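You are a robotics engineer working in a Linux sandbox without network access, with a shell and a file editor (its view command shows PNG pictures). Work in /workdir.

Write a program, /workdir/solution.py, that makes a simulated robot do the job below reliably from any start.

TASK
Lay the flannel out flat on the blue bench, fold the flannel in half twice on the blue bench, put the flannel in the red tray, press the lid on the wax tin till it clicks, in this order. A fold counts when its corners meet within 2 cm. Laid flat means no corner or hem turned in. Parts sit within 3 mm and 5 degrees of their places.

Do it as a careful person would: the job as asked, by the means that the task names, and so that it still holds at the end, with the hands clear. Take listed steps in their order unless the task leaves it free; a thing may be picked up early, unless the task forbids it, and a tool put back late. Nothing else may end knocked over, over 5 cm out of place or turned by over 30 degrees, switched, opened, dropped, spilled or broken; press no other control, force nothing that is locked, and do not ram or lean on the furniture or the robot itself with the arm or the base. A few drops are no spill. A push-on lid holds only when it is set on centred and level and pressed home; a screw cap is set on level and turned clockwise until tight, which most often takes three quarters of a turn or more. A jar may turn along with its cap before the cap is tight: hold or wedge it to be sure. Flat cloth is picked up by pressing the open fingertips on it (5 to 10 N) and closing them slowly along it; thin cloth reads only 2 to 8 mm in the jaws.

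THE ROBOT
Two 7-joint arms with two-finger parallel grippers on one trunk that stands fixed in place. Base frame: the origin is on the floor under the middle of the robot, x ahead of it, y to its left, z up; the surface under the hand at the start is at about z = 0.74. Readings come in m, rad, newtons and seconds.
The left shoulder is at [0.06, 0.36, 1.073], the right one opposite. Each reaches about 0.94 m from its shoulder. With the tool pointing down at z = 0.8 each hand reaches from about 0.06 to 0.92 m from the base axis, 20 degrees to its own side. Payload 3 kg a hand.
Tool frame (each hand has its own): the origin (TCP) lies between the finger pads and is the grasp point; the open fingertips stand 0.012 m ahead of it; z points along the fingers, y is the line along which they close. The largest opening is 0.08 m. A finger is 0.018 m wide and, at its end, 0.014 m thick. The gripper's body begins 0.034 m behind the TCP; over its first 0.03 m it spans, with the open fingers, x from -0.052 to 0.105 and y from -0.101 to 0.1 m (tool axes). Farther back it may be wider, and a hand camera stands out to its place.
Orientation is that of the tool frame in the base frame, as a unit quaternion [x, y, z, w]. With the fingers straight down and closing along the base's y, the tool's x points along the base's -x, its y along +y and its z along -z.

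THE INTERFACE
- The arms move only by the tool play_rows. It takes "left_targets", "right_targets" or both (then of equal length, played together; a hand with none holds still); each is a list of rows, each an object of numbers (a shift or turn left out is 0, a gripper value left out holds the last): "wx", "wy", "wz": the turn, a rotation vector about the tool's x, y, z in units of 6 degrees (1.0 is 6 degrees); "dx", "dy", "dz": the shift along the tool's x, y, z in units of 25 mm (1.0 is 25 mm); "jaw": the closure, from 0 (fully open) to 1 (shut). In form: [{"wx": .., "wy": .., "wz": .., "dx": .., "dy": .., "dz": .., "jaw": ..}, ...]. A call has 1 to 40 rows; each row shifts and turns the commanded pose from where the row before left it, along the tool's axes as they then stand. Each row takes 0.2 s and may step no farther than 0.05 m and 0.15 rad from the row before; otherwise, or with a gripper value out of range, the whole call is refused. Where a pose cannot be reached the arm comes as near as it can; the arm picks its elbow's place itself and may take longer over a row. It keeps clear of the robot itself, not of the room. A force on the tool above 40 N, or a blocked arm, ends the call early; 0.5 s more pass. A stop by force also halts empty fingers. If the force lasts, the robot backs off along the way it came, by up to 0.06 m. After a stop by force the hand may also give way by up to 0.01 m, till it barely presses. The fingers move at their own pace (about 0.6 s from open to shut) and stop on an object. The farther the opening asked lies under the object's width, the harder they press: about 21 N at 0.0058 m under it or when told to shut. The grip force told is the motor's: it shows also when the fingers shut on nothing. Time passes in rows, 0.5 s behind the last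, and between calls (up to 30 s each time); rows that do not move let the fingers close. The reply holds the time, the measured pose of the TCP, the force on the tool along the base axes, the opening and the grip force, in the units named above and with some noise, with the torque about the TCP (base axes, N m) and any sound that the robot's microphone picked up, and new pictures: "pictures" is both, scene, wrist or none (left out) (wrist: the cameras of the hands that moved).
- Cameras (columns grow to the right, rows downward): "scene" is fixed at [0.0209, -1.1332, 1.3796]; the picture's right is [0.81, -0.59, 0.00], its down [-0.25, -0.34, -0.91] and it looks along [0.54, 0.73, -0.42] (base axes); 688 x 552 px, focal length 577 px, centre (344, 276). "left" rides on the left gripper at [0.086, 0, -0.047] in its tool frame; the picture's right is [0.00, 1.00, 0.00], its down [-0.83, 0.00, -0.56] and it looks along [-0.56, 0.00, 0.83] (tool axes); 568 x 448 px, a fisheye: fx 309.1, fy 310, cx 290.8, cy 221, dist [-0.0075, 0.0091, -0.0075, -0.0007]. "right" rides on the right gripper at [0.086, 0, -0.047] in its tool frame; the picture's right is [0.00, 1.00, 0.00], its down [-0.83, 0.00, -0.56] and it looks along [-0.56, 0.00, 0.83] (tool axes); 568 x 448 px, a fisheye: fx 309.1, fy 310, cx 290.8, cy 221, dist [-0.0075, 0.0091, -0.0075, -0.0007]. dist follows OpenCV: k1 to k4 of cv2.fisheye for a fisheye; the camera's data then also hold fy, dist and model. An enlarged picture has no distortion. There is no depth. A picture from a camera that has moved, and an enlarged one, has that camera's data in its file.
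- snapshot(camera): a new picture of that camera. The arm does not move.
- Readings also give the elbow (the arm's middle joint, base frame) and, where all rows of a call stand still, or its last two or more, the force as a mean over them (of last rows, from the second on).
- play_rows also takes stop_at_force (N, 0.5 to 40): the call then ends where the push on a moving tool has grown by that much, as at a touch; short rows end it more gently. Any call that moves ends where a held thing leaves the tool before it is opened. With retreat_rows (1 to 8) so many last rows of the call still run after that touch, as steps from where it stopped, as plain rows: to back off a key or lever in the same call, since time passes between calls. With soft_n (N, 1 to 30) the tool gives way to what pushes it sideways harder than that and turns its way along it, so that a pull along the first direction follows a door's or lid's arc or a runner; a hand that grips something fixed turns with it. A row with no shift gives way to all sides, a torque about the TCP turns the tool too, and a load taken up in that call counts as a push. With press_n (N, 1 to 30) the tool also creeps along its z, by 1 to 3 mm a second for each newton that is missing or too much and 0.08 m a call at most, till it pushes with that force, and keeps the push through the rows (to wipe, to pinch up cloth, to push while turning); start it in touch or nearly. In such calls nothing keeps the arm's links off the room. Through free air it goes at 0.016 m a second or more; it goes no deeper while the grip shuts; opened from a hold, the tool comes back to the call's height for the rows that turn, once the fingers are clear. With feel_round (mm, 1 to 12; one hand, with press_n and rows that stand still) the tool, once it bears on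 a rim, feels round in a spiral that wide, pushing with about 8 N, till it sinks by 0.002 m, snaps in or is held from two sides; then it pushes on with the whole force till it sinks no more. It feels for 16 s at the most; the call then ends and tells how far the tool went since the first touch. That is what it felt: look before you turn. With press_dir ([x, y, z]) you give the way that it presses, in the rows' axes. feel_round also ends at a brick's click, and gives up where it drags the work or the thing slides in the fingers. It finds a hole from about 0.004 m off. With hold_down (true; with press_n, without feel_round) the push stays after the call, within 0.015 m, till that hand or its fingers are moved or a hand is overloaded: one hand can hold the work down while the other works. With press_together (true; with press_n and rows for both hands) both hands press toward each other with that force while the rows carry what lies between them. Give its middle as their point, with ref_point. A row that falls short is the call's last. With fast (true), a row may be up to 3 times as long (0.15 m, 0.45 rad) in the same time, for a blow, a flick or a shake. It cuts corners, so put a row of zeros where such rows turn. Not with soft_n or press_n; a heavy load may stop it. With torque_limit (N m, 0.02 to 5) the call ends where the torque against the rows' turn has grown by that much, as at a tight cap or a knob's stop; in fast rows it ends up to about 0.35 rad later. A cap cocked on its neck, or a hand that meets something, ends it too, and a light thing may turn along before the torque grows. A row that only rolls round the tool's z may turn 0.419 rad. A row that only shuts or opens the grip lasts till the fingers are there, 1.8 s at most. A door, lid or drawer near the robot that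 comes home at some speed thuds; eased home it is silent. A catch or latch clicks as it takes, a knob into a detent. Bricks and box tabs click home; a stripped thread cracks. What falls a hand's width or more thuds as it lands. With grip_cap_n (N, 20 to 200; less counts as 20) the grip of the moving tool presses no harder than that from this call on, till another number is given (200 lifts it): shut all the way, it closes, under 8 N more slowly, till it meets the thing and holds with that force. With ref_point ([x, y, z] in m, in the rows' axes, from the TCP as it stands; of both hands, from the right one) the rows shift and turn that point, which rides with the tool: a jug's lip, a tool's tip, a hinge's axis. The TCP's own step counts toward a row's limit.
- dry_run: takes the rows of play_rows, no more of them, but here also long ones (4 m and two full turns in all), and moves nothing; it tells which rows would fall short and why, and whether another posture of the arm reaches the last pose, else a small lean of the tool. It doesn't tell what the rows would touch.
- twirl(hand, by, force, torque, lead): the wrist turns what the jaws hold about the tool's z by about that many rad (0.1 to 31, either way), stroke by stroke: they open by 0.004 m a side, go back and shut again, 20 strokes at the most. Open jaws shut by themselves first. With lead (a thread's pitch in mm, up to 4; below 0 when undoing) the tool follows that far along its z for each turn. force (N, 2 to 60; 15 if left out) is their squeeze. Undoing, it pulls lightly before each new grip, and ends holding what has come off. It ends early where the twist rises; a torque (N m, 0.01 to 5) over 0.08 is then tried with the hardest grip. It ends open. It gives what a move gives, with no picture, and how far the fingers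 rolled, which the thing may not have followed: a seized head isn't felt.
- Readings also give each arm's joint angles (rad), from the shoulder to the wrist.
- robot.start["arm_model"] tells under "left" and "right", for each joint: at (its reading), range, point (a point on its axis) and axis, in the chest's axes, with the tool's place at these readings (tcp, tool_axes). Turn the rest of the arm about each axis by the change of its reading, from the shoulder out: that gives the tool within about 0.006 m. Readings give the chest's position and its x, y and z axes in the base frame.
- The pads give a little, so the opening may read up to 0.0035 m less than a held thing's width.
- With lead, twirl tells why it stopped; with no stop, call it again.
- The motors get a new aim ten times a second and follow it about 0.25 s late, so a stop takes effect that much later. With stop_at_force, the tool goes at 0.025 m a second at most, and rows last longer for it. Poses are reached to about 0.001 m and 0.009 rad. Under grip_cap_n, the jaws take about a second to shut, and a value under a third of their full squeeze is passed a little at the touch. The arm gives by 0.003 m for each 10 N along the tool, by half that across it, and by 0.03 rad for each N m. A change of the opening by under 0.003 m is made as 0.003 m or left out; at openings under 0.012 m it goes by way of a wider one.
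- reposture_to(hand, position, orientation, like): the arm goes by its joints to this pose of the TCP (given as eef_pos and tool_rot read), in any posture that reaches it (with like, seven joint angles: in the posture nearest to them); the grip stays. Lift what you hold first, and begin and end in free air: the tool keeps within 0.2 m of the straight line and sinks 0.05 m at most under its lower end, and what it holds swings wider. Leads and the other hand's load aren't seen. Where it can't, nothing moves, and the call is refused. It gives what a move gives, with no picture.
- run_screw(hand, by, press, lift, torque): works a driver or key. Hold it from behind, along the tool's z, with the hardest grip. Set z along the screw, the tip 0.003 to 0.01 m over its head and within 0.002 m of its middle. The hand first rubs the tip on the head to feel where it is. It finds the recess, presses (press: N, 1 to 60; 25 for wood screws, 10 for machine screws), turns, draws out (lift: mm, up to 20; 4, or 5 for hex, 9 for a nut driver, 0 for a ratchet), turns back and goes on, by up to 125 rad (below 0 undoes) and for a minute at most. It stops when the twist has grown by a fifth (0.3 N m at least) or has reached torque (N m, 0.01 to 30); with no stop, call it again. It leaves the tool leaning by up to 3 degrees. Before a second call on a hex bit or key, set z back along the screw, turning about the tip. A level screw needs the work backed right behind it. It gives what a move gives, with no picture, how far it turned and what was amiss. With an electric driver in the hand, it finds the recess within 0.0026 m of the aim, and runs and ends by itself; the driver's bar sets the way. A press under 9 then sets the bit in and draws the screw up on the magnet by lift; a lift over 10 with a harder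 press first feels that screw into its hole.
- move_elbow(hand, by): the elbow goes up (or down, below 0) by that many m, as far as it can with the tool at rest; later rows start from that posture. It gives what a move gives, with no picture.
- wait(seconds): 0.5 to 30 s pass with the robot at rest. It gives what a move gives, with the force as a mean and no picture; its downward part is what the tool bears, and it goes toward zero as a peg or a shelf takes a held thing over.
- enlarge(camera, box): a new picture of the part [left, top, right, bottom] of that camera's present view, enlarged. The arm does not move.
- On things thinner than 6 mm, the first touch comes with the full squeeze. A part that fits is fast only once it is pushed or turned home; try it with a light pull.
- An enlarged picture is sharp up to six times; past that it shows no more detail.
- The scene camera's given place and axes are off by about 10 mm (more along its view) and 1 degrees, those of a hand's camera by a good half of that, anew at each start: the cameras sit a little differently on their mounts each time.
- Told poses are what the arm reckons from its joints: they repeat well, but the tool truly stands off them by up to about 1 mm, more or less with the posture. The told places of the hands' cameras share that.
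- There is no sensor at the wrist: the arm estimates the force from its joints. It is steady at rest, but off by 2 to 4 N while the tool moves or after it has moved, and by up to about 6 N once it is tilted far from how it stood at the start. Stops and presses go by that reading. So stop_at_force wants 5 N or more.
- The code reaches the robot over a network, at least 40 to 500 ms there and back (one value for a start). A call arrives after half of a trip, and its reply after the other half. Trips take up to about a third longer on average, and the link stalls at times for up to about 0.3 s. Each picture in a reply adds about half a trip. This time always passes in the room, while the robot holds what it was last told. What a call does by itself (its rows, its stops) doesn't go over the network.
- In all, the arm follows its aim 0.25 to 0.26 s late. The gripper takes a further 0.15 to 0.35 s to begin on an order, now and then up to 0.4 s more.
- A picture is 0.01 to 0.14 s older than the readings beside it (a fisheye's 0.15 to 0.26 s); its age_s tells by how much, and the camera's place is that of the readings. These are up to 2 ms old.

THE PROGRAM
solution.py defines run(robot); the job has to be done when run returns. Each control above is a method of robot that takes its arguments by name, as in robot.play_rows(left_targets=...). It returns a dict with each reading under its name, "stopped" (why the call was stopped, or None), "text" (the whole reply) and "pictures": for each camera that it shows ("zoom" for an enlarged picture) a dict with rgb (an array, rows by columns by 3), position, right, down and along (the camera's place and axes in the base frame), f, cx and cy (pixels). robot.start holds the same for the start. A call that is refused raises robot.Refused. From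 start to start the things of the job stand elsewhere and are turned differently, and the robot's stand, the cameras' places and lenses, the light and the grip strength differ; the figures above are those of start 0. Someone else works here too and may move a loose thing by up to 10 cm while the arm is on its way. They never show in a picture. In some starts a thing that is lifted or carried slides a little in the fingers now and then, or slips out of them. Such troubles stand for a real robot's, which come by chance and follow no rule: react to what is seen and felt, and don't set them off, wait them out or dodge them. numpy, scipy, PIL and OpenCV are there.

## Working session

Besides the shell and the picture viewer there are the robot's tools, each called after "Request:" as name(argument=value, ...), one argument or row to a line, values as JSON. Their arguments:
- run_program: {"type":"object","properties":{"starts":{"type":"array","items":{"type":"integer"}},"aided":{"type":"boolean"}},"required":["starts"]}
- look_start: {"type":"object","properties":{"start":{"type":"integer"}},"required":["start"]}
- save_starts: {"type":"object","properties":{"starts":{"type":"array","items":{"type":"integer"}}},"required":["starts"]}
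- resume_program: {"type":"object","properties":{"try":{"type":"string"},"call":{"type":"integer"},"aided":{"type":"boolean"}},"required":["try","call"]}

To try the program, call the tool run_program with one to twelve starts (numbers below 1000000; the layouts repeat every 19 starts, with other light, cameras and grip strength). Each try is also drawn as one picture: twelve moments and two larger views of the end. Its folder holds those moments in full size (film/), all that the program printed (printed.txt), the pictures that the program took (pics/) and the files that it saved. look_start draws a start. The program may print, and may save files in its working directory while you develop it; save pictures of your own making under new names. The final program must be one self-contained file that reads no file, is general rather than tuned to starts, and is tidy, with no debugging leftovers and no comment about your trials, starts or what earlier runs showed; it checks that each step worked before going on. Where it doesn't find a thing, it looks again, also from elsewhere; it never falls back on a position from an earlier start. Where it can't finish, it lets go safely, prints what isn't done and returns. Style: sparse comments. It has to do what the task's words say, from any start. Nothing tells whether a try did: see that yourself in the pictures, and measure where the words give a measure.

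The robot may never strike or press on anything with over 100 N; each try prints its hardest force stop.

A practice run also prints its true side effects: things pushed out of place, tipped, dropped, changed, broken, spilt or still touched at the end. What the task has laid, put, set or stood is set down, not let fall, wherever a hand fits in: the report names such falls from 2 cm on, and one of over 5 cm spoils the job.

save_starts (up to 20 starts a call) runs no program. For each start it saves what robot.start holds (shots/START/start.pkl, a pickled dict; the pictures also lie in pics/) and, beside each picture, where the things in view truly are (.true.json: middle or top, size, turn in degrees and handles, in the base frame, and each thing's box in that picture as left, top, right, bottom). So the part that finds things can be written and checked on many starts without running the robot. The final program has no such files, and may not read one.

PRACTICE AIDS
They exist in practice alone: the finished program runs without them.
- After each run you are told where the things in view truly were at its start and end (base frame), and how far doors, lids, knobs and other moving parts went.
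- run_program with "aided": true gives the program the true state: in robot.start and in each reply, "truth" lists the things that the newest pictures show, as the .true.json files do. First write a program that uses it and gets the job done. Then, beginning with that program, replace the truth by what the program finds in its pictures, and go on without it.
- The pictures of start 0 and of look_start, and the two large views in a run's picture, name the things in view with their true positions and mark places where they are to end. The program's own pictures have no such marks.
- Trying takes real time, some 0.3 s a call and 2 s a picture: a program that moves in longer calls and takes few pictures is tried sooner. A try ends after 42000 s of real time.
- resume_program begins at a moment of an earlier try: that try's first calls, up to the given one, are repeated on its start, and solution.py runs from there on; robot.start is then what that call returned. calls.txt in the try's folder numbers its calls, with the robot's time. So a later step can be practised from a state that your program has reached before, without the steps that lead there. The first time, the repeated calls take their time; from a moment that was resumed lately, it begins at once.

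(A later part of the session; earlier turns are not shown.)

```bash
cd /workdir; cat src/e_job.py
```

```text
# ---------------------------------------------------------------- looking round

LOOK = 1.08
HOVER = 0.84


class Cell:
    """The robot at its bench: moves the empty hands about and keeps track of what stands where."""

    def __init__(self, robot):
        self.arms = Arms(robot)
        self.mounts = dict.fromkeys(HANDS)
        self.bench = None
        self.spot = np.array([0.55, -0.11])

    def views(self, reply):
        return [View(reply['pictures'][h], h, self.mounts[h]) for h in HANDS if h in reply['pictures']]

    def route(self, pair, z):
        """The empty hands' way to a pair, by way of a wider span where they would meet."""
        now, height = self.arms.pair(), self.arms.height()
        path, safe = [], max(height, HOVER)
        if min(self.arms.place(h)[2] for h in HANDS) < HOVER - 0.01:
            path.append(now.at(safe))
        direct = now.sweep(pair, safe, z)
        if min(body_gap(*poses.values()) for poses in direct) > min(0.02, pair.gap() - 0.001):
            return path + direct
        first, second = (p.but(span=max(p.span, 0.27)) for p in (now, pair))
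        return path + now.sweep(first, safe, safe) + first.sweep(second, safe, z) + second.sweep(pair, z, z)

    def look(self, pair, z=LOOK, opening=PINCH):
        reply = self.arms.move(*self.route(pair, z), rest=1, opening=opening, pictures='wrist')
        return self.views(reply if reply['pictures'] else self.arms.stay(HANDS, 1, pictures='wrist'))

    def begin(self):
        views = self.views(self.arms.state)
        views += self.look(Pair([0.40, -0.1], 0, 0.56, [0, 0]), 1.12)
        views += self.look(Pair(self.spot, 0, 0.3, [-90, 90]))
        self.mounts = calibrate(views)
        self.bench = Bench(near_edge(views[2:], BENCH)[0] + 0.008)
        self.bench.update(views[2:])
        self.find_things()
        log('BENCH', self.bench.edge, self.bench.tray, self.bench.tin, self.bench.lid)  # DBG
        pickle.dump((self.mounts, BENCH, self.bench.edge, self.bench.tray, self.bench.tin, self.bench.lid), open('cal.pkl', 'wb'))  # DBG

    def find_things(self):
        bench = self.bench
        for x, y in ((0.40, -0.1), (0.55, -0.15), (0.45, 0.0), (0.5, -0.25)):
            if all(thing is not None for thing in (bench.tray, bench.tin, bench.lid)):
                return
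            bench.update(self.look(Pair([x, y], 0, 0.6, [0, 0]), 1.14))
        if bench.tray is None:
            raise GiveUp('the tray is not to be seen')

    def survey(self, thickness=0.002):
        """The flannel as it lies, seen whole from above."""
        for shift in ((0, 0), (0, 0), (0, 0.15), (0, -0.3), (-0.12, 0.15), (0.2, 0)):
            self.spot = np.clip(self.spot + shift, [0.4, -0.3], [0.62, 0.25])
            views = self.look(Pair(self.spot, 0, 0.3, [-90, 90]))
            self.bench.update(views)
            if self.bench.tray is None:
                self.find_things()
            cloth = Cloth(views, BENCH + thickness)
            if cloth.area > 0.003:
                self.spot = cloth.middle
                if cloth.whole:
                    self.arms.elbows_out()
                    return cloth
        raise GiveUp('the flannel is not to be seen whole')


# ---------------------------------------------------------------- the flannel

FOLD_PINCH = ((8, PINCH), (18, PINCH))
TIP = ((0.012, 0), (0.022, -0.008))
LOOSE, FLAT, HALF, QUARTER, STOWED = range(-1, 4)
RIM, HEM, WHOLE_HEM = range(3)


class Flannel:
    def __init__(self, cell):
        self.cell, self.arms, self.bench = cell, cell.arms, cell.bench
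        self.stage = LOOSE
        self.last_hold = self.last_line = self.crease = None
        self.may_repeat = self.stuck = self.wiped = False
        self.missed = []

    # Handling

    def press(self, hands, force):
        """Presses the fingertips down till they sink no farther."""
        arms = self.arms
        for _ in range(6):
            before = {h: arms.place(h)[2] for h in hands}
            arms.stay(hands, 3, press_n=force)
            if all(z - arms.place(h)[2] < 0.0006 and arms.force(h)[2] > 0.4 * force for h, z in before.items()):
                break

    def touch_down(self, poses, force):
        self.arms.move(poses, step=0.005, stop_at_force=9)
        self.press(poses, force)

    def reach_down(self, pair, hands, force):
        """From above a pair's place, sets the fingertips on the cloth."""
        reply = self.arms.move(*({h: pair.at(TOUCH + z)[h] for h in hands} for z in (0.04, 0.02, 0.012)))
        if not reply['stopped']:
            self.touch_down({h: pair.at(TOUCH)[h] for h in hands}, force)
        if reply['stopped'] or max(self.arms.place(h)[2] for h in hands) > TOUCH + 0.018:
            self.missed += [pair.at(0)[h][:2] for h in hands]
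            raise Mishap('something is in the way of the fingers')

    def hover(self, pair, cloth, opening=PINCH):
        if not cloth.still_there(self.cell.look(pair, HOVER, opening), 0.015 if self.stage == LOOSE else 0.007):
            raise Mishap('the flannel has moved')

    def narrowed(self, pair):
        """The pair drawn in by as much as its pinches will take up."""
        return pair.but(span=pair.span - min(pair.slack(), max(pair.gap() - 0.014, 0)))

    def approach(self, pair):
        return self.cell.route(pair, HOVER) + [pair.at(TOUCH), self.narrowed(pair).at(TOUCH)]

    def pinch(self, pair, cloth, hands=HANDS, force=7, opening=PINCH):
        """Presses the open fingertips on the cloth and closes them along it."""
        arms, spots = self.arms, pair.at(0)
        self.hover(pair, cloth, opening)
        self.reach_down(pair, hands, force)
        if len(hands) == 2:
            pair = self.narrowed(pair)
            arms.slide(pair.at(0), force)
        for _ in range(3):
            if min(arms.force(h)[2] for h in hands) < force / 2:
                self.press(hands, force)
            steps = int(max(map(arms.width, hands)) / 0.007)
            rows = {h: [dict(jaw=closure(o * (o > 0.016))) for o in np.linspace(arms.width(h), 0, steps + 2)[1:]] for h in hands}
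            if not arms.play(rows, grip_cap_n=20)['stopped']:
                break
        arms.move({h: pair.at(TOUCH + 0.025)[h] for h in hands})
        empty = [h for h in hands if h not in self.holding()]
        if empty:
            self.missed += [spots[h][:2] for h in empty]
            raise Mishap('a pinch has missed')
        return pair

    def holding(self):
        return [h for h in HANDS if 0.0012 < self.arms.width(h) < 0.03]

    def carry(self, *path, **options):
        reply = self.arms.move(*path, **options)
        if not set(path[0]) <= set(self.holding()):
            raise Mishap('a hand has lost the flannel')
        if reply['stopped'] and 'stop_at_force' not in options:
            raise Mishap(reply['stopped'])
        return reply

    def tighten(self, pair, z):
        """Widens the span till the cloth is taut; returns the pair at which it just is."""
        self.carry(pair.but(span=0.45).at(z), step=0.005, stop_at_force=6)
        left, right = (self.arms.force(h)[:2] @ heading(pair.turn + 90) for h in HANDS)
        pull = max(right - left, 0) / 2
        log('TAUT', self.arms.pair().span, pull, 'was', pair.span)  # DBG
        return pair.but(span=max(self.arms.pair().span - 0.003 - min(pull / 700, 0.02), pair.span - 0.004))

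    def track(self, end, way, profile):
        """(pair, z) on the way to a pair's place; the profile lists (distance to go, height)."""
        return [(end.but(middle=end.middle - way * heading(end.turn) * d), TOUCH + z) for d, z in profile]

    def path(self, pair, z, track):
        return pair.sweep(track[0][0], z, track[0][1]) + [p.at(z) for p, z in track[1:]]

    def lay(self, track, step):
        """Drags the hanging cloth down along a track."""
        self.carry(*self.path(self.arms.pair(), self.arms.height(), track[:1]), rest=3)
        self.stage > LOOSE and self.arms.stay(HANDS, 1, pictures='wrist')  # DBG
        self.carry(*(p.at(z) for p, z in track[1:]), step=step)
        self.stage > LOOSE and self.arms.stay(HANDS, 1, pictures='wrist')  # DBG

    def leave_crease(self, hands, ahead):
        """Opens the leading fingers alone and tips the crease over with the others, which evens the layers out."""
        arms = self.arms
        arms.jaws_beside(hands, 0.03, -ahead)
        self.stage > LOOSE and self.arms.stay(HANDS, 1, pictures='wrist')  # DBG
        start = {h: arms.pose(h) for h in hands}
        arms.move(*({h: p + np.r_[d * ahead, z, 0, 0] for h, p in start.items()} for d, z in TIP), step=0.006, stop_at_force=12)
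        arms.move({h: arms.pose(h) + [0, 0, 0.06, 0, 0] for h in hands})
        self.crease = ahead

    def smooth_out(self, pair):
        """Lets go with the fingertips pressed down and slides them on, which draws the pinched ridges flat."""
        self.arms.jaws(HANDS, 0.013)
        self.touch_down(self.arms.pair().at(TOUCH), 7)
        self.arms.jaws(HANDS, PINCH + 0.01)
        self.arms.slide(pair.at(0), 7)

    def set_down(self):
        """Lays what the hands still hold on a free part of the bench."""
        arms, held = self.arms, self.holding()
        now = arms.pair()

        def poses(pair, z):
            return {h: pair.at(z if h in held else max(z, HOVER))[h] for h in HANDS}

        if held and min(arms.place(h)[2] for h in held) < TOUCH + 0.06:
            arms.move({h: np.r_[arms.place(h)[:2], TOUCH + 0.012, arms.pose(h)[3], 0] for h in held}, stop_at_force=12)
        elif held:
            span = min(now.span, 0.28) if len(held) == 2 else 0.28
            sites = self.bench.sites(now.but(span=span), (0.33, 0.3), [0], [1], [(0.15, 0.1), (0.15, -0.1)])
            if not sites:
                raise GiveUp('no room within reach on the bench')
            end = sites[0][0]
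            self.cell.spot = end.middle - [0.13, 0]
            end = end.but(middle=end.middle - [0.03, np.mean([SIDE[h] for h in held]) * span / 2])
            top, low, last = self.track(end, 1, [(0.23, 0.45), (0.02, 0.04), (0, 0.018)])
            arms.move(now.at(top[1]), *now.sweep(top[0], top[1], top[1]), rest=2)
            arms.move(poses(*low), poses(*last), step=0.035)
            self.last_hold = self.last_line = None
        if min(map(arms.width, HANDS)) < PINCH - 0.005:
            arms.jaws(HANDS, PINCH)

    # Spreading

    def fresh(self, spot):
        return all(norm(spot - miss) > 0.018 for miss in self.missed[-6:])

    def holds(self, cloth):
        """Holds as (kind, grasp, other grasp), the best first."""
        found = [(merit - 1, RIM, a, b) for merit, a, b in rim_holds(cloth)]
        if cloth.area > 0.36 * CLOTH ** 2:
            found += [(merit, WHOLE_HEM if merit > 0.85 else HEM, a, b) for merit, a, b in hem_holds(cloth)]
        ranked = []
        for merit, kind, a, b in found:
            # The edge that was held last may be a fold; the one that hung free is a hem.
            again = self.last_line is not None and max(to_segment(g[0], *self.last_line) for g in (a, b)) < 0.06
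            repeat = self.may_repeat and kind == WHOLE_HEM and cloth.area > 0.88 * CLOTH ** 2
            if self.fresh(a[0]) and self.fresh(b[0]) and (repeat or not again):
                ranked.append((merit - 0.25 * again, kind, again, a, b))
        return [hold[1:] for hold in sorted(ranked, key=lambda hold: -hold[0])]

    def choose_hold(self, cloth):
        """The best pair to pinch with that the arms can take, its kind and whether it was held last."""
        tried = []
        for kind, again, a, b in self.holds(cloth):
            pair = self.bench.fitting(cloth, a, b)
            if pair is None or len(tried) > 12 or any(pair.like(other) for other in tried):
                continue
            if self.arms.can(*self.approach(pair), self.narrowed(pair).at(TOUCH + 0.22)):
                log('HOLD', ('rim', 'hem', 'whole')[kind], 'again' * bool(again), a, b, pair.turn, pair.span, pair.yaws)  # DBG
                return pair, kind, again
            tried.append(pair)
        return None, None, False

    def shake_out(self, cloth):
        """Lifts the flannel with one hand, so that it falls open, and lays it down anew."""
        sharp = [t.point for t in sorted(cloth.tips, key=lambda t: t.angle)][:1] or [cloth.middle]
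        grasps = [grasp for _, grasp in rim_grasps(cloth) if self.fresh(grasp[0])]
        for spot, closing in sorted(grasps, key=lambda grasp: norm(grasp[0] - sharp[0])):
            for hand in sorted(HANDS, key=lambda h: -spare_reach(h, spot, TOUCH)):
                yaws = [wrap(bearing(closing) - 90 + 70 * SIDE[h], 180) - 70 * SIDE[h] if h == hand else -90 * SIDE[h] for h in HANDS]
                pair = Pair(spot - [0, SIDE[hand] * 0.14], 0, 0.28, yaws)
                if spare_reach(hand, spot, TOUCH) > 0 and self.bench.fingers_fit(pair.at(0)[hand]) and pair.clear():
                    self.draw(cloth, pair)  # DBG
                    log('HOLD shake', hand)  # DBG
                    self.pinch(pair, cloth, [hand])
                    self.arms.move(pair.at(TOUCH + 0.2))
                    self.stuck = False
                    return self.set_down()
        raise GiveUp('the flannel is out of reach')

    def wipe(self, cloth, corner):
        """Holds the flannel down with one hand and wipes a corner outward with the other, if the arms can."""
        arms, out = self.arms, unit(corner - cloth.middle)
        wiper, holder = HANDS if out[1] > 0 else HANDS[::-1]
        first, last = (Pair.of(*(pose(corner - out * (back if h == wiper else 0.26), 0, 0) for h in HANDS)).but(yaws=[-90, 90])
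                       for back in (0.07, -0.005))
        if not (self.bench.in_reach(last.at(TOUCH)) and self.bench.grid.read(self.bench.room, corner) > 0.025
                and arms.can(*self.cell.route(first, HOVER), first.at(TOUCH), last.at(TOUCH))):
            return False
        self.draw(cloth, first)  # DBG
        log('HOLD wipe', corner)  # DBG
        self.wiped = True
        self.hover(first, cloth, 0.0)
        self.reach_down(first, HANDS, 7)
        arms.stay([holder], 4, press_n=16, hold_down=True)
        arms.slide({wiper: last.at(0)[wiper]}, 7)
        arms.move({wiper: last.at(TOUCH + 0.03)[wiper]})
        return True

    def spreading_track(self, end, way, over_edge):
        """Draws the hanging cloth over the bench's edge, or else lets it touch down with the longest run-up."""
        across = abs(np.sin(np.radians(end.yaws))).min()
        last = 0.02 + (GATHER + 0.01) * across
        landing = [(last + 0.02 - 0.028 * across, 0.035), (last, 0.008)]
        to_edge = (end.middle[0] - self.bench.edge + abs(heading(end.turn)[1]) * end.span / 2) / heading(end.turn)[0]
        if over_edge:
            gap = to_edge + 0.05
            return self.track(end, way, [(gap, 0.37), (gap, 0.25), (gap, 0.14), (gap - 0.05, 0.12), (gap - 0.15, 0.075)] + landing)
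        for run_up in np.arange(0.48 if way < 0 else min(0.44, to_edge + 0.01), 0.2, -0.01):
            track = self.track(end, way, [(run_up, 0.325), (0.3 * run_up + 0.7 * last, 0.125)] + landing)
            if self.bench.in_reach(track[0][0].at(track[0][1])):
                break
        return track

    def spread(self, cloth):
        """Lifts the flannel with both hands, pulls it taut and lays it out behind them."""
        pair, kind, again = (None, None, False) if self.stuck else self.choose_hold(cloth)
        if pair is None:
            return self.shake_out(cloth)
        self.draw(cloth, pair)  # DBG
        # A hem is laid down with the same face up, or it would be turned over.
        way = 1 if kind == RIM else -int(np.sign((cloth.middle - pair.middle) @ heading(pair.turn)))
        over_edge = way > 0 and (kind != RIM or cloth.area > 0.62 * CLOTH ** 2)
        pair = self.pinch(pair, cloth)
        high = TOUCH + 0.37
        lifted = pair.but(middle=(pair.middle + cloth.middle) / 2)
        level = pair.but(middle=[0.55, -0.1], turn=0)
        self.carry(pair.at(TOUCH + 0.06), lifted.at(TOUCH + 0.22), *lifted.sweep(level, TOUCH + 0.3, high))
        level = self.tighten(level, high)
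        lead = BESIDE + GATHER * abs(np.sin(np.radians(pair.yaws))).min()
        trailing = [(CLOTH - lead - BESIDE, s * 0.13) for s in (1, -1)]
        for end, _ in (site for span in np.arange(level.span, 0.12, -0.04) for site in self.bench.sites(
                level.but(span=span), (CLOTH, CLOTH), [0, 4, -4, 8, -8, 13, -13, 19, -19], [way], trailing, lead, 0.12)):
            track = self.spreading_track(end, way, over_edge)
            if self.arms.can(*self.path(level, high, track)):
                break
        else:
            raise Mishap('no room to spread the flannel')
        log('LAY way', way, 'edge' * bool(over_edge), end.middle, end.turn, 'from', track[0][0].middle)  # DBG
        self.lay(track, 0.03)
        if kind == RIM:
            self.arms.jaws(HANDS, PINCH)
        else:
            self.smooth_out(end.but(span=end.span + end.slack() + 0.006))
        self.cell.spot = end.middle - way * heading(end.turn) * 0.15
        self.last_hold, self.last_line = kind, [p[:2] for p in end.at(0).values()]
        self.may_repeat = kind == WHOLE_HEM and not again
        self.missed, self.wiped = [], False

    # Folding

    def plan_fold(self, cloth, corners):
        """The pair on the piece's middle line and the track along which it is laid down."""
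        middles = (corners + np.roll(corners, -1, 0)) / 2
        half = CLOTH / 2
        if self.stage == FLAT:
            lines, width = [middles[::2], middles[1::2]], CLOTH
            turns, ways = [70, 78, 62, 86, -70, -78, -62], [1, -1]
            then = [(half - 2 * BESIDE, 0), (0, 0)]
            run_up = 0.225
        else:
            lines, width = [middles[::2]], half
            turns, ways = [0, -10, 10, -20, 20, -30, 30], [-1]
            then = [(0.03, s * (half / 2 - BESIDE)) for s in (1, -1)]
            run_up = 0.24
        # The hems touch down while the hands move nearly level; a steeper way would tuck them under.
        profile = [(run_up - d, z) for d, z in ((-0.03, 0.175), (0, 0.148), (0.04, 0.138), (0.08, 0.122), (0.12, 0.092), (0.16, 0.05))]
        profile += [(0.03, 0.02), (0, 0.013)]
        for a, b in sorted(lines, key=lambda line: abs(line[0, 0] - line[1, 0])):
            inward, across = unit(b - a) * BESIDE, heading(bearing(b - a) + 90)
            pair = self.bench.fitting(cloth, (a + inward, across), (b - inward, across))
            for end, way in self.bench.sites(pair, (half, width), turns, ways, then, run_up=run_up - 0.15) if pair else ():
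                track = self.track(end, way, profile)
                path = self.approach(pair) + [pair.at(TOUCH + 0.21)] + self.path(pair, TOUCH + 0.21, track)
                if self.bench.in_reach(track[0][0].at(track[0][1])) and self.arms.can(*path):
                    return pair, track
        return None, None

    def fold(self, cloth, corners):
        """Lifts the piece by its middle line, so that both halves hang together, and lays it down."""
        pair, track = self.plan_fold(cloth, corners)
        if pair is None:
            self.stage = LOOSE
            return self.spread(cloth)
        self.draw(cloth, pair)  # DBG
        log('HOLD fold', self.stage, pair.middle, pair.turn, 'to', track[-1][0].middle, track[-1][0].turn)  # DBG
        self.pinch(pair, cloth, HANDS, *FOLD_PINCH[self.stage])
        reply = self.carry(pair.at(TOUCH + 0.05), rest=1, pictures='wrist')
        if any(flannel_at(view, pair.at(0)[view.hand][:2]) for view in self.cell.views(reply)):
            raise Mishap('the lower layer has stayed behind')
        self.carry(pair.at(TOUCH + 0.21), step=0.035)
        self.lay(track, 0.02)
        start, end = track[0][0], track[-1][0]
        self.leave_crease(HANDS, unit(end.middle - start.middle))
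        self.cell.spot = end.middle - self.crease * CLOTH / 4
        self.last_hold, self.last_line = None, [p[:2] for p in end.at(0).values()]

    def take_crease(self, cloth, corners):
        """Holds the packet down with one finger of the left hand and sweeps its last crease up with the other."""
        sides = np.roll(corners, -1, 0) - corners
        k = np.argmax(heading(bearing(sides) - 90) @ self.crease)
        inward = heading(bearing(sides[k]) + 90)
        spot = corners[k] + sides[k] / 2 + 0.007 * inward
        pair = Pair(spot - [0, 0.17], 0, 0.34, [wrap(bearing(inward) + 20, 180) - 110, 90])
        if not self.bench.fingers_fit(pair.at(0)['left']):
            self.stage, self.stuck = LOOSE, True
            raise Mishap('no room for the fingers')
        self.draw(cloth, pair)  # DBG
        log('HOLD stow', spot, bearing(inward))  # DBG
        self.hover(pair, cloth, 0.05)
        self.reach_down(pair, ['left'], 6)
        self.arms.jaws_beside(['left'], 0, inward, 0.004)
        self.arms.jaws(['left'], 0, grip_cap_n=30)
        start = self.arms.pose('left')
        lift = [(0.003, 0.03), (0.03, 0.09), (0.08, 0.14), (0.1, 0.19)]
        self.carry(*({'left': pose(start[:2] + d * inward, TOUCH + z, start[3])} for d, z in lift), step=0.03)
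        return start[3] - bearing(inward)

    def stow(self, cloth, corners):
        """Draws the folded flannel over the tray's rim, which keeps its layers taut, and lays it in the middle."""
        arms, bench = self.arms, self.bench
        bench.tray = None
        self.cell.find_things()
        turned = self.take_crease(cloth, corners)
        tray, turn = bench.tray
        ahead, yaw = heading(turn + 90), turn + wrap(turned, 360) - 90
        end = tray + 0.055 * ahead
        rim = np.outer(np.linspace(-1, 1, 9), CLOTH / 4 * heading(turn))
        run_up = next((d for d in np.arange(0.27, 0.38, 0.01) if bench.grid.read(bench.room, end - (d + 0.03) * ahead + rim).min() < 0.01), 0.38)

        def track(*profile):
            return ({'left': pose(end - d * ahead, TOUCH + z, yaw)} for d, z in profile)

        arms.move({'right': pose([0.45, -0.45], 0.95, 45)})
        self.carry(*track((run_up + 0.015, 0.19)), rest=2)
        reply = self.carry(*track((run_up, 0.15), (0.5 * run_up + 0.11, 0.09), (0.22, 0.055)), step=0.025, rest=1, pictures='wrist')
        self.crease = ahead
        bench.update_tray(self.cell.views(reply))
        if bench.tray is None:
            raise Mishap('the tray has moved')
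        self.carry(*track((0.15, 0.055), (0.08, 0.04), (0.02, 0.022), (0, 0.015)), step=0.018)
        self.leave_crease(['left'], ahead)
        self.cell.spot = tray

    def assess(self, cloth):
        """How far the flannel has come, and its corners."""
        in_tray = self.bench.to_tray(cloth.line).max() < -0.003
        for stage in sorted({FLAT, max(self.stage, FLAT), self.stage + 1}, reverse=True):
            corners = folded(cloth, min(stage, QUARTER))
            if corners is not None and in_tray == (stage == STOWED) and corners[:, 0].min() > self.bench.edge - 0.003:
                return stage, corners
        return LOOSE, None

    def step(self, cloth, corners):
        if self.stage == QUARTER:
            self.stow(cloth, corners)
        elif self.stage > LOOSE:
            self.fold(cloth, corners)
        else:
            corner = None if self.wiped else turned_corner(cloth)
            if corner is None or not self.wipe(cloth, corner):
                self.spread(cloth)

    def do(self):
        for _ in range(MOST):
            cloth = self.cell.survey(0.002 * max(1, self.stage + 2))
            before = self.stage
            self.stage, corners = self.assess(cloth)
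            log('STAGE', self.stage, 'call', self.arms.count, 'area %.2f' % (cloth.area / CLOTH ** 2))  # DBG
            if self.stage == STOWED:
                self.draw(cloth)  # DBG
                return
            # Where a hem came up double, or the second fold is off, the layers have to be shaken apart.
            doubled = self.last_hold in (HEM, WHOLE_HEM) and cloth.area < 0.56 * CLOTH ** 2
            self.stuck |= self.stage == LOOSE and (doubled or before > LOOSE and cloth.area < 0.36 * CLOTH ** 2)
            self.last_hold = None
            try:
                self.step(cloth, corners)
            except Mishap as mishap:
                log('MISHAP', mishap)  # DBG
                self.set_down()
        cloth = self.cell.survey(); self.draw(cloth); folded(cloth, 0)  # DBG
        raise GiveUp('the flannel would not come right')

    def draw(self, cloth, pair=None):  # DBG
        self.drawn = getattr(self, 'drawn', 0) + 1  # DBG
        g = Grid([0.25, -0.48 + 0.17 * (self.stage == STOWED)], [0.9, 0.25 + 0.17 * (self.stage == STOWED)], 0.0013)  # DBG
        v = cloth.views[0]  # DBG
        im = g.warp(v, cloth.z, v.rgb)[0][..., ::-1].copy()  # DBG
        at = lambda p: tuple(int(round(a)) for a in g.cell(p))  # DBG
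        [cv2.circle(im, at(p), 0, (0, 0, 0)) for p in cloth.line[::4]]  # DBG
        [cv2.putText(im, '%d' % t.angle, at(t.point), 0, 0.45, (0, 255, 0) if t.square else (255, 255, 255)) for t in cloth.tips]  # DBG
        [cv2.line(im, *map(at, fingertips(p)), (0, 0, 255) if h == 'right' else (255, 0, 0), 2) for h, p in (pair.at(0).items() if pair else [])]  # DBG
        [cv2.drawMarker(im, at(np.array(p)), (255, 0, 255), cv2.MARKER_CROSS, 7) for p in self.arms.truth.get('flannel', {}).get('own_corners', [])]  # DBG
        cv2.imwrite('d%02d_%03d.png' % (self.drawn, self.arms.count), im)  # DBG
        log('STATE', self.drawn, 'call', self.arms.count, 'area %.2f' % (cloth.area / CLOTH ** 2), [(round(t.angle), round(t.blunt * 1e3, 1), round(t.wavy * 1e3, 2), t.square and (cloth.hem(t, -1), cloth.hem(t, 1))) for t in cloth.tips])  # DBG
```

```bash
cd /workdir; cat src/d_plan.py
```

```text
# ---------------------------------------------------------------- planning

# A grasp is a spot and the direction along which the fingers close. It lies this far from an edge
# that runs beside the fingers, and this far from one that the outer finger stands on.
BESIDE, BEYOND = 0.012, PINCH / 2 + 0.0105
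# A corner that is pinched may stay turned in, so the fingers keep this much farther off.
SPARED = 0.03


class Bench:
    """What is known of the bench: its near edge and where the tray, the tin and the lid stand."""

    grid = Grid([0.2, -0.78], [1.02, 0.52], 0.002)

    def __init__(self, edge):
        self.edge = edge
        self.tray = self.tin = self.lid = None

    def update(self, views):
        """Takes in new views; forgets the tray's place where they speak against it."""
        right_side = Grid([self.edge, -0.75], [0.92, 0.15], 0.002)
        for name, spot, height, least in (('lid', spot_lid, LID_HEIGHT, 0.06), ('tin', spot_tin, TIN_HEIGHT, 0.2)):
            place, score = max((spot(v, right_side, BENCH + height) for v in views), key=lambda found: found[1])
            if score > least:
                setattr(self, name, place)
        self.update_tray(views)
        if self.tray:
            self.map_room()

    def update_tray(self, views):
        grid = Grid([self.edge, -0.3], [1.0, 0.6], 0.002)
        evidence = tray_evidence(views, grid)
        middle, turn, share = find_tray(evidence, grid)
        self.tray and log('TRAYFIT %.3f' % (share - evidence[self.to_tray(grid.xy) < 0].mean()))  # DBG
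        if share > 0.85:
            self.tray = middle, turn
        elif self.tray and share > evidence[self.to_tray(grid.xy) < 0].mean() + 0.07:
            self.tray = None

    def map_room(self):
        """Maps the room for cloth on the bench, and for fingers, which also fit into the tray."""
        to_tray = self.to_tray(self.grid.xy)
        small = [norm(self.grid.xy - p) - LID_RADIUS for p in (self.tin, self.lid) if p is not None]
        self.room = np.minimum.reduce([to_tray] + small)
        self.finger_room = np.minimum.reduce([np.abs(to_tray + 0.007) - 0.007, self.grid.xy[..., 0] - self.edge + 0.005] + small)

    def to_tray(self, xy):
        middle, turn = self.tray
        d = np.abs((xy - middle) @ heading(np.array([turn, turn + 90])).T) - TRAY_SIZE / 2
        return norm(np.maximum(d, 0)) + np.minimum(d.max(-1), 0)

    def fingers_fit(self, p):
        tips = p[:2] + np.outer(np.linspace(-1, 1, 5), (PINCH / 2 + 0.008) * heading(p[3] + 90))
        return self.grid.read(self.finger_room, tips).min() > 0.014

    def in_reach(self, poses):
        """Whether the hands get there, and keep off the wall behind the bench."""
        return all(p[0] < self.edge + BENCH_DEPTH - 0.13 and spare_reach(h, p[:2], p[2], leaning(h, p)[4]) > 0
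                   for h, p in poses.items())

    def sites(self, pair, size, turns, ways, then, lead=BESIDE, run_up=0.05):
        """Where to let go of a piece that is dragged along way * heading(turn), as (pair, way), the best first.

        size is the piece's length and width, lead how far it reaches ahead of the hands; then are
        the two spots (behind the hands, to their left) that are likely to be pinched next.
        """
        length, width = size
        middles = Grid([self.edge, -0.45], [min(0.84, self.edge + BENCH_DEPTH - 0.14), 0.12], 0.006).xy.reshape(-1, 2)
        across = np.linspace(-width / 2, width / 2, 10)
        piece = np.array([(u, v) for u in np.linspace(lead - length, lead, 10) for v in across])
        trail = np.array([(lead - length - u, v) for u in np.arange(0.025, run_up + 0.01, 0.025) for v in across])
        fingers = []
        for hand, yaw in zip(HANDS, pair.yaws):
            outward = SIDE[hand] * (pair.span + pair.slack() * np.array([0, 1])) / 2
            fingers += [(u, v) + t * heading(yaw + 90) for u in (0, -0.025, -0.05) for v in outward for t in (-0.031, 0, 0.031)]
        found = []
        for turn, way in ((turn, way) for turn in turns for way in ways):
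            axes = np.array([way * heading(turn), heading(turn + 90)])
            later = sorted(np.array(then) * [-1, 1] @ axes, key=lambda p: -p[1])
            spare, gap = [], []
            for left, right in (np.outer([1, -1], (pair.span + pair.slack()) / 2 * axes[1]), later):
                left, right = middles + left, middles + right
                spare.append(np.minimum(spare_reach('left', left, TOUCH), spare_reach('right', right, TOUCH)))
                gap.append(arm_gap(left, right) - np.minimum(0.165, norm(left - right) - 0.006))
            for hand in HANDS:
                start = middles - (length + 0.05) * axes[0] + SIDE[hand] * pair.span / 2 * axes[1]
                spare[1] = np.minimum(spare[1], np.max([spare_reach(hand, start, TOUCH + length, lean) for lean in (-30, 0, 30)], 0))
            ok = np.flatnonzero((spare[0] > 0.002) & (gap[0] > -0.02))
            spots = middles[ok, None] + np.array(fingers) @ axes
            ok = ok[np.minimum(self.grid.read(self.room, spots), spots[..., 0] - self.edge + 0.012).min(1) > 0.014]
            if not len(ok):
                continue
            spots = middles[ok, None] + piece @ axes
            room = np.minimum(self.grid.read(self.room, spots), spots[..., 0] - self.edge - 0.008)
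            swept = self.grid.read(self.room, middles[ok, None] + trail @ axes).min(1)
            score = (ease(room.min(1), 0.012) + np.minimum(room, 0).sum(1) / 0.05 + 0.5 * ease(swept, 0.012)
                     + 0.3 * ease(spare[0][ok], 0.015) + 0.3 * ease(spare[1][ok], 0.015)
                     + 0.3 * ease(gap[0][ok], 0.01) + 0.4 * ease(gap[1][ok], 0.004)
                     - 0.004 * abs(abs(turn) - turns[0]) - 1.5 * spots[..., 0].min(1))
            k = np.argmax(score)
            found.append((score[k], pair.but(middle=middles[ok[k]], turn=turn), way))
            found[-1][1].__class__.told = {**getattr(Pair, 'told', {}), (turn, way): (score[k], middles[ok[k]], turn, way, pair.span, 'room', room[k].min(), swept[k], 'spare', spare[0][ok[k]], spare[1][ok[k]], 'gap', gap[0][ok[k]], gap[1][ok[k]])}  # DBG
        [log('SITE', *[a if isinstance(a, str) else np.round(a, 3) for a in Pair.told[p.turn, w]]) for _, p, w in sorted(found, key=lambda site: -site[0])[:1]]  # DBG
        return [site[1:] for site in sorted(found, key=lambda site: -site[0])]

    def fitting(self, cloth, *grasps):
        """The pair that takes two grasps, if the arms can."""
        grasps = sorted(grasps, key=lambda grasp: -grasp[0][1])
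        poses = [pose(spot, TOUCH, bearing(closing) - 90) for spot, closing in grasps]
        if not all(spare_reach(h, p[:2], TOUCH) > 0.001 and cloth.under(p) > 0.004 and self.fingers_fit(p) for h, p in zip(HANDS, poses)):
            return None
        pair = Pair.of(*poses)
        # Each camera points away from the other hand, or at the robot.
        pair.yaws = wrap(pair.yaws + [70, -70], 180) - [70, -70]
        return pair if pair.clear() and pair.but(span=pair.span - 0.8 * pair.slack()).clear() else None


def ease(margin, scale):
    """Rises with a margin and levels off at 0 once there is plenty of it."""
    x = margin / scale
    return np.where(x > 0, -np.exp(-np.abs(x)), x - 1)


def corner_grasps(tip, way):
    """The grasps at a corner that close along and across the hem that runs the given way."""
    hem, side = tip.arms[way], tip.arms[-way]
    start = tip.point + hem * SPARED
    return (start + hem * BEYOND + side * BESIDE, hem), (start + hem * BESIDE + side * BEYOND, side)


def hem_holds(cloth):
    """Holds on a hem that runs from a clean corner, as (merit, grasp, other grasp)."""
    n = len(cloth.line)
    for tip in (t for t in cloth.tips if t.square):
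        for way in (-1, 1):
            run = cloth.hem(tip, way)
            for end in cloth.tips:
                length = (end.index - tip.index) * way % n
                if end.square and length < run + 15 and abs(length / 1000 - CLOTH) < 0.03:
                    merit = 1.0 - 200 * (tip.wavy + end.wavy) + min(run, 330) / 1000
                    for i, a in enumerate(corner_grasps(tip, way)):
                        for j, b in enumerate(corner_grasps(end, -way)):
                            yield merit - (0.4 if i != j else 0.1 * (1 - i)), a, b
            for length in range(min(run, 330) - 45, 170, -10):
                k = (tip.index + way * length) % n
                inward = heading(bearing(cloth.along[k]) + 90)
                merit = length / 1000 + min(cloth.hem(tip, -way), 100) / 2000
                for a, b in zip(corner_grasps(tip, way), ((cloth.line[k] + inward * BESIDE, cloth.along[k]), (cloth.line[k] + inward * BEYOND, inward))):
                    yield merit, a, b
                    merit += 0.03


def rim_grasps(cloth):
    """Grasps just inside the outline, as (merit, grasp); those at corners are best."""
    ends = [(t.index, 0.095 if t.square else 0.02) for t in cloth.tips] + [(k, 0) for k in range(0, len(cloth.line), 40)]
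    inside = cloth.grid.xy[::2, ::2][cloth.depth[::2, ::2] > 0.009]
    corners = np.array([t.point for t in cloth.tips if t.square]).reshape(-1, 2)
    for k, bonus in ends:
        near = inside[norm(inside - cloth.line[k]) < 0.075]
        for closing in heading(np.arange(0, 180, 30)):
            tips = near[:, None] + np.outer([-1, 1], (PINCH / 2 + 0.003) * closing)
            spared = (norm(tips[:, :, None] - corners) > SPARED + 0.008).all((1, 2))
            fit = near[spared & (cloth.grid.read(cloth.depth, tips).min(1) > 0.009)]
            if len(fit):
                away = norm(fit - cloth.line[k])
                yield bonus - away.min(), (fit[away.argmin()], closing)


def rim_holds(cloth):
    """Holds well apart on the rim; on a wide footprint, both on one side of it."""
    grasps = list(rim_grasps(cloth))
    for i, (merit, a) in enumerate(grasps):
        for other, b in grasps[:i]:
            apart = norm(a[0] - b[0])
            if 0.13 < apart < 0.36:
                athwart = max(cloth.grid.read(cloth.depth, (a[0] + b[0]) / 2) - 0.04, 0) * (cloth.area > 0.62 * CLOTH ** 2)
                yield 0.3 * min(apart, 0.28) + merit + other - 3 * athwart, a, b


def folded(cloth, folds):
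    """The footprint's corners, a long side first, if it is that of the flannel laid flat and folded so many times."""
    corners, stray = cloth.quad()
    sides = norm(np.roll(corners, -1, 0) - corners)
    first = int(sides[1::2].sum() > sides[::2].sum())
    corners, sides = np.roll(corners, -first, 0), np.roll(sides, -first)
    blunt = max(norm(cloth.line - c).min() for c in corners)
    off = sides - CLOTH * np.tile([(1, 1), (1, 0.5), (0.5, 0.5)][folds], 2)
    skew = abs(norm(corners[0] - corners[2]) - norm(corners[1] - corners[3]))
    log('SHAPE', folds, 'off', off, 'stray %.4f blunt %.4f skew %.4f area %.3f' % (stray, blunt, skew, cloth.area / CLOTH ** 2), corners.round(3).tolist())  # DBG
    fine = -0.016 < off.min() and off.max() < 0.012 and stray < 0.01 and skew < 0.025 and blunt < (0.008, 0.012, 0.012)[folds]
    return corners if fine else None


def turned_corner(cloth):
    """Where a corner belongs that is turned in a little, on a flannel that else lies flat."""
    corners, stray = cloth.quad()
    blunt = np.array([norm(cloth.line - c).min() for c in corners])
    square = np.abs(norm(np.roll(corners, -1, 0) - corners) - CLOTH).max() < 0.025
    if square and stray < 0.025 and 0.008 < blunt.max() < 0.03:
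        return corners[blunt.argmax()]
```

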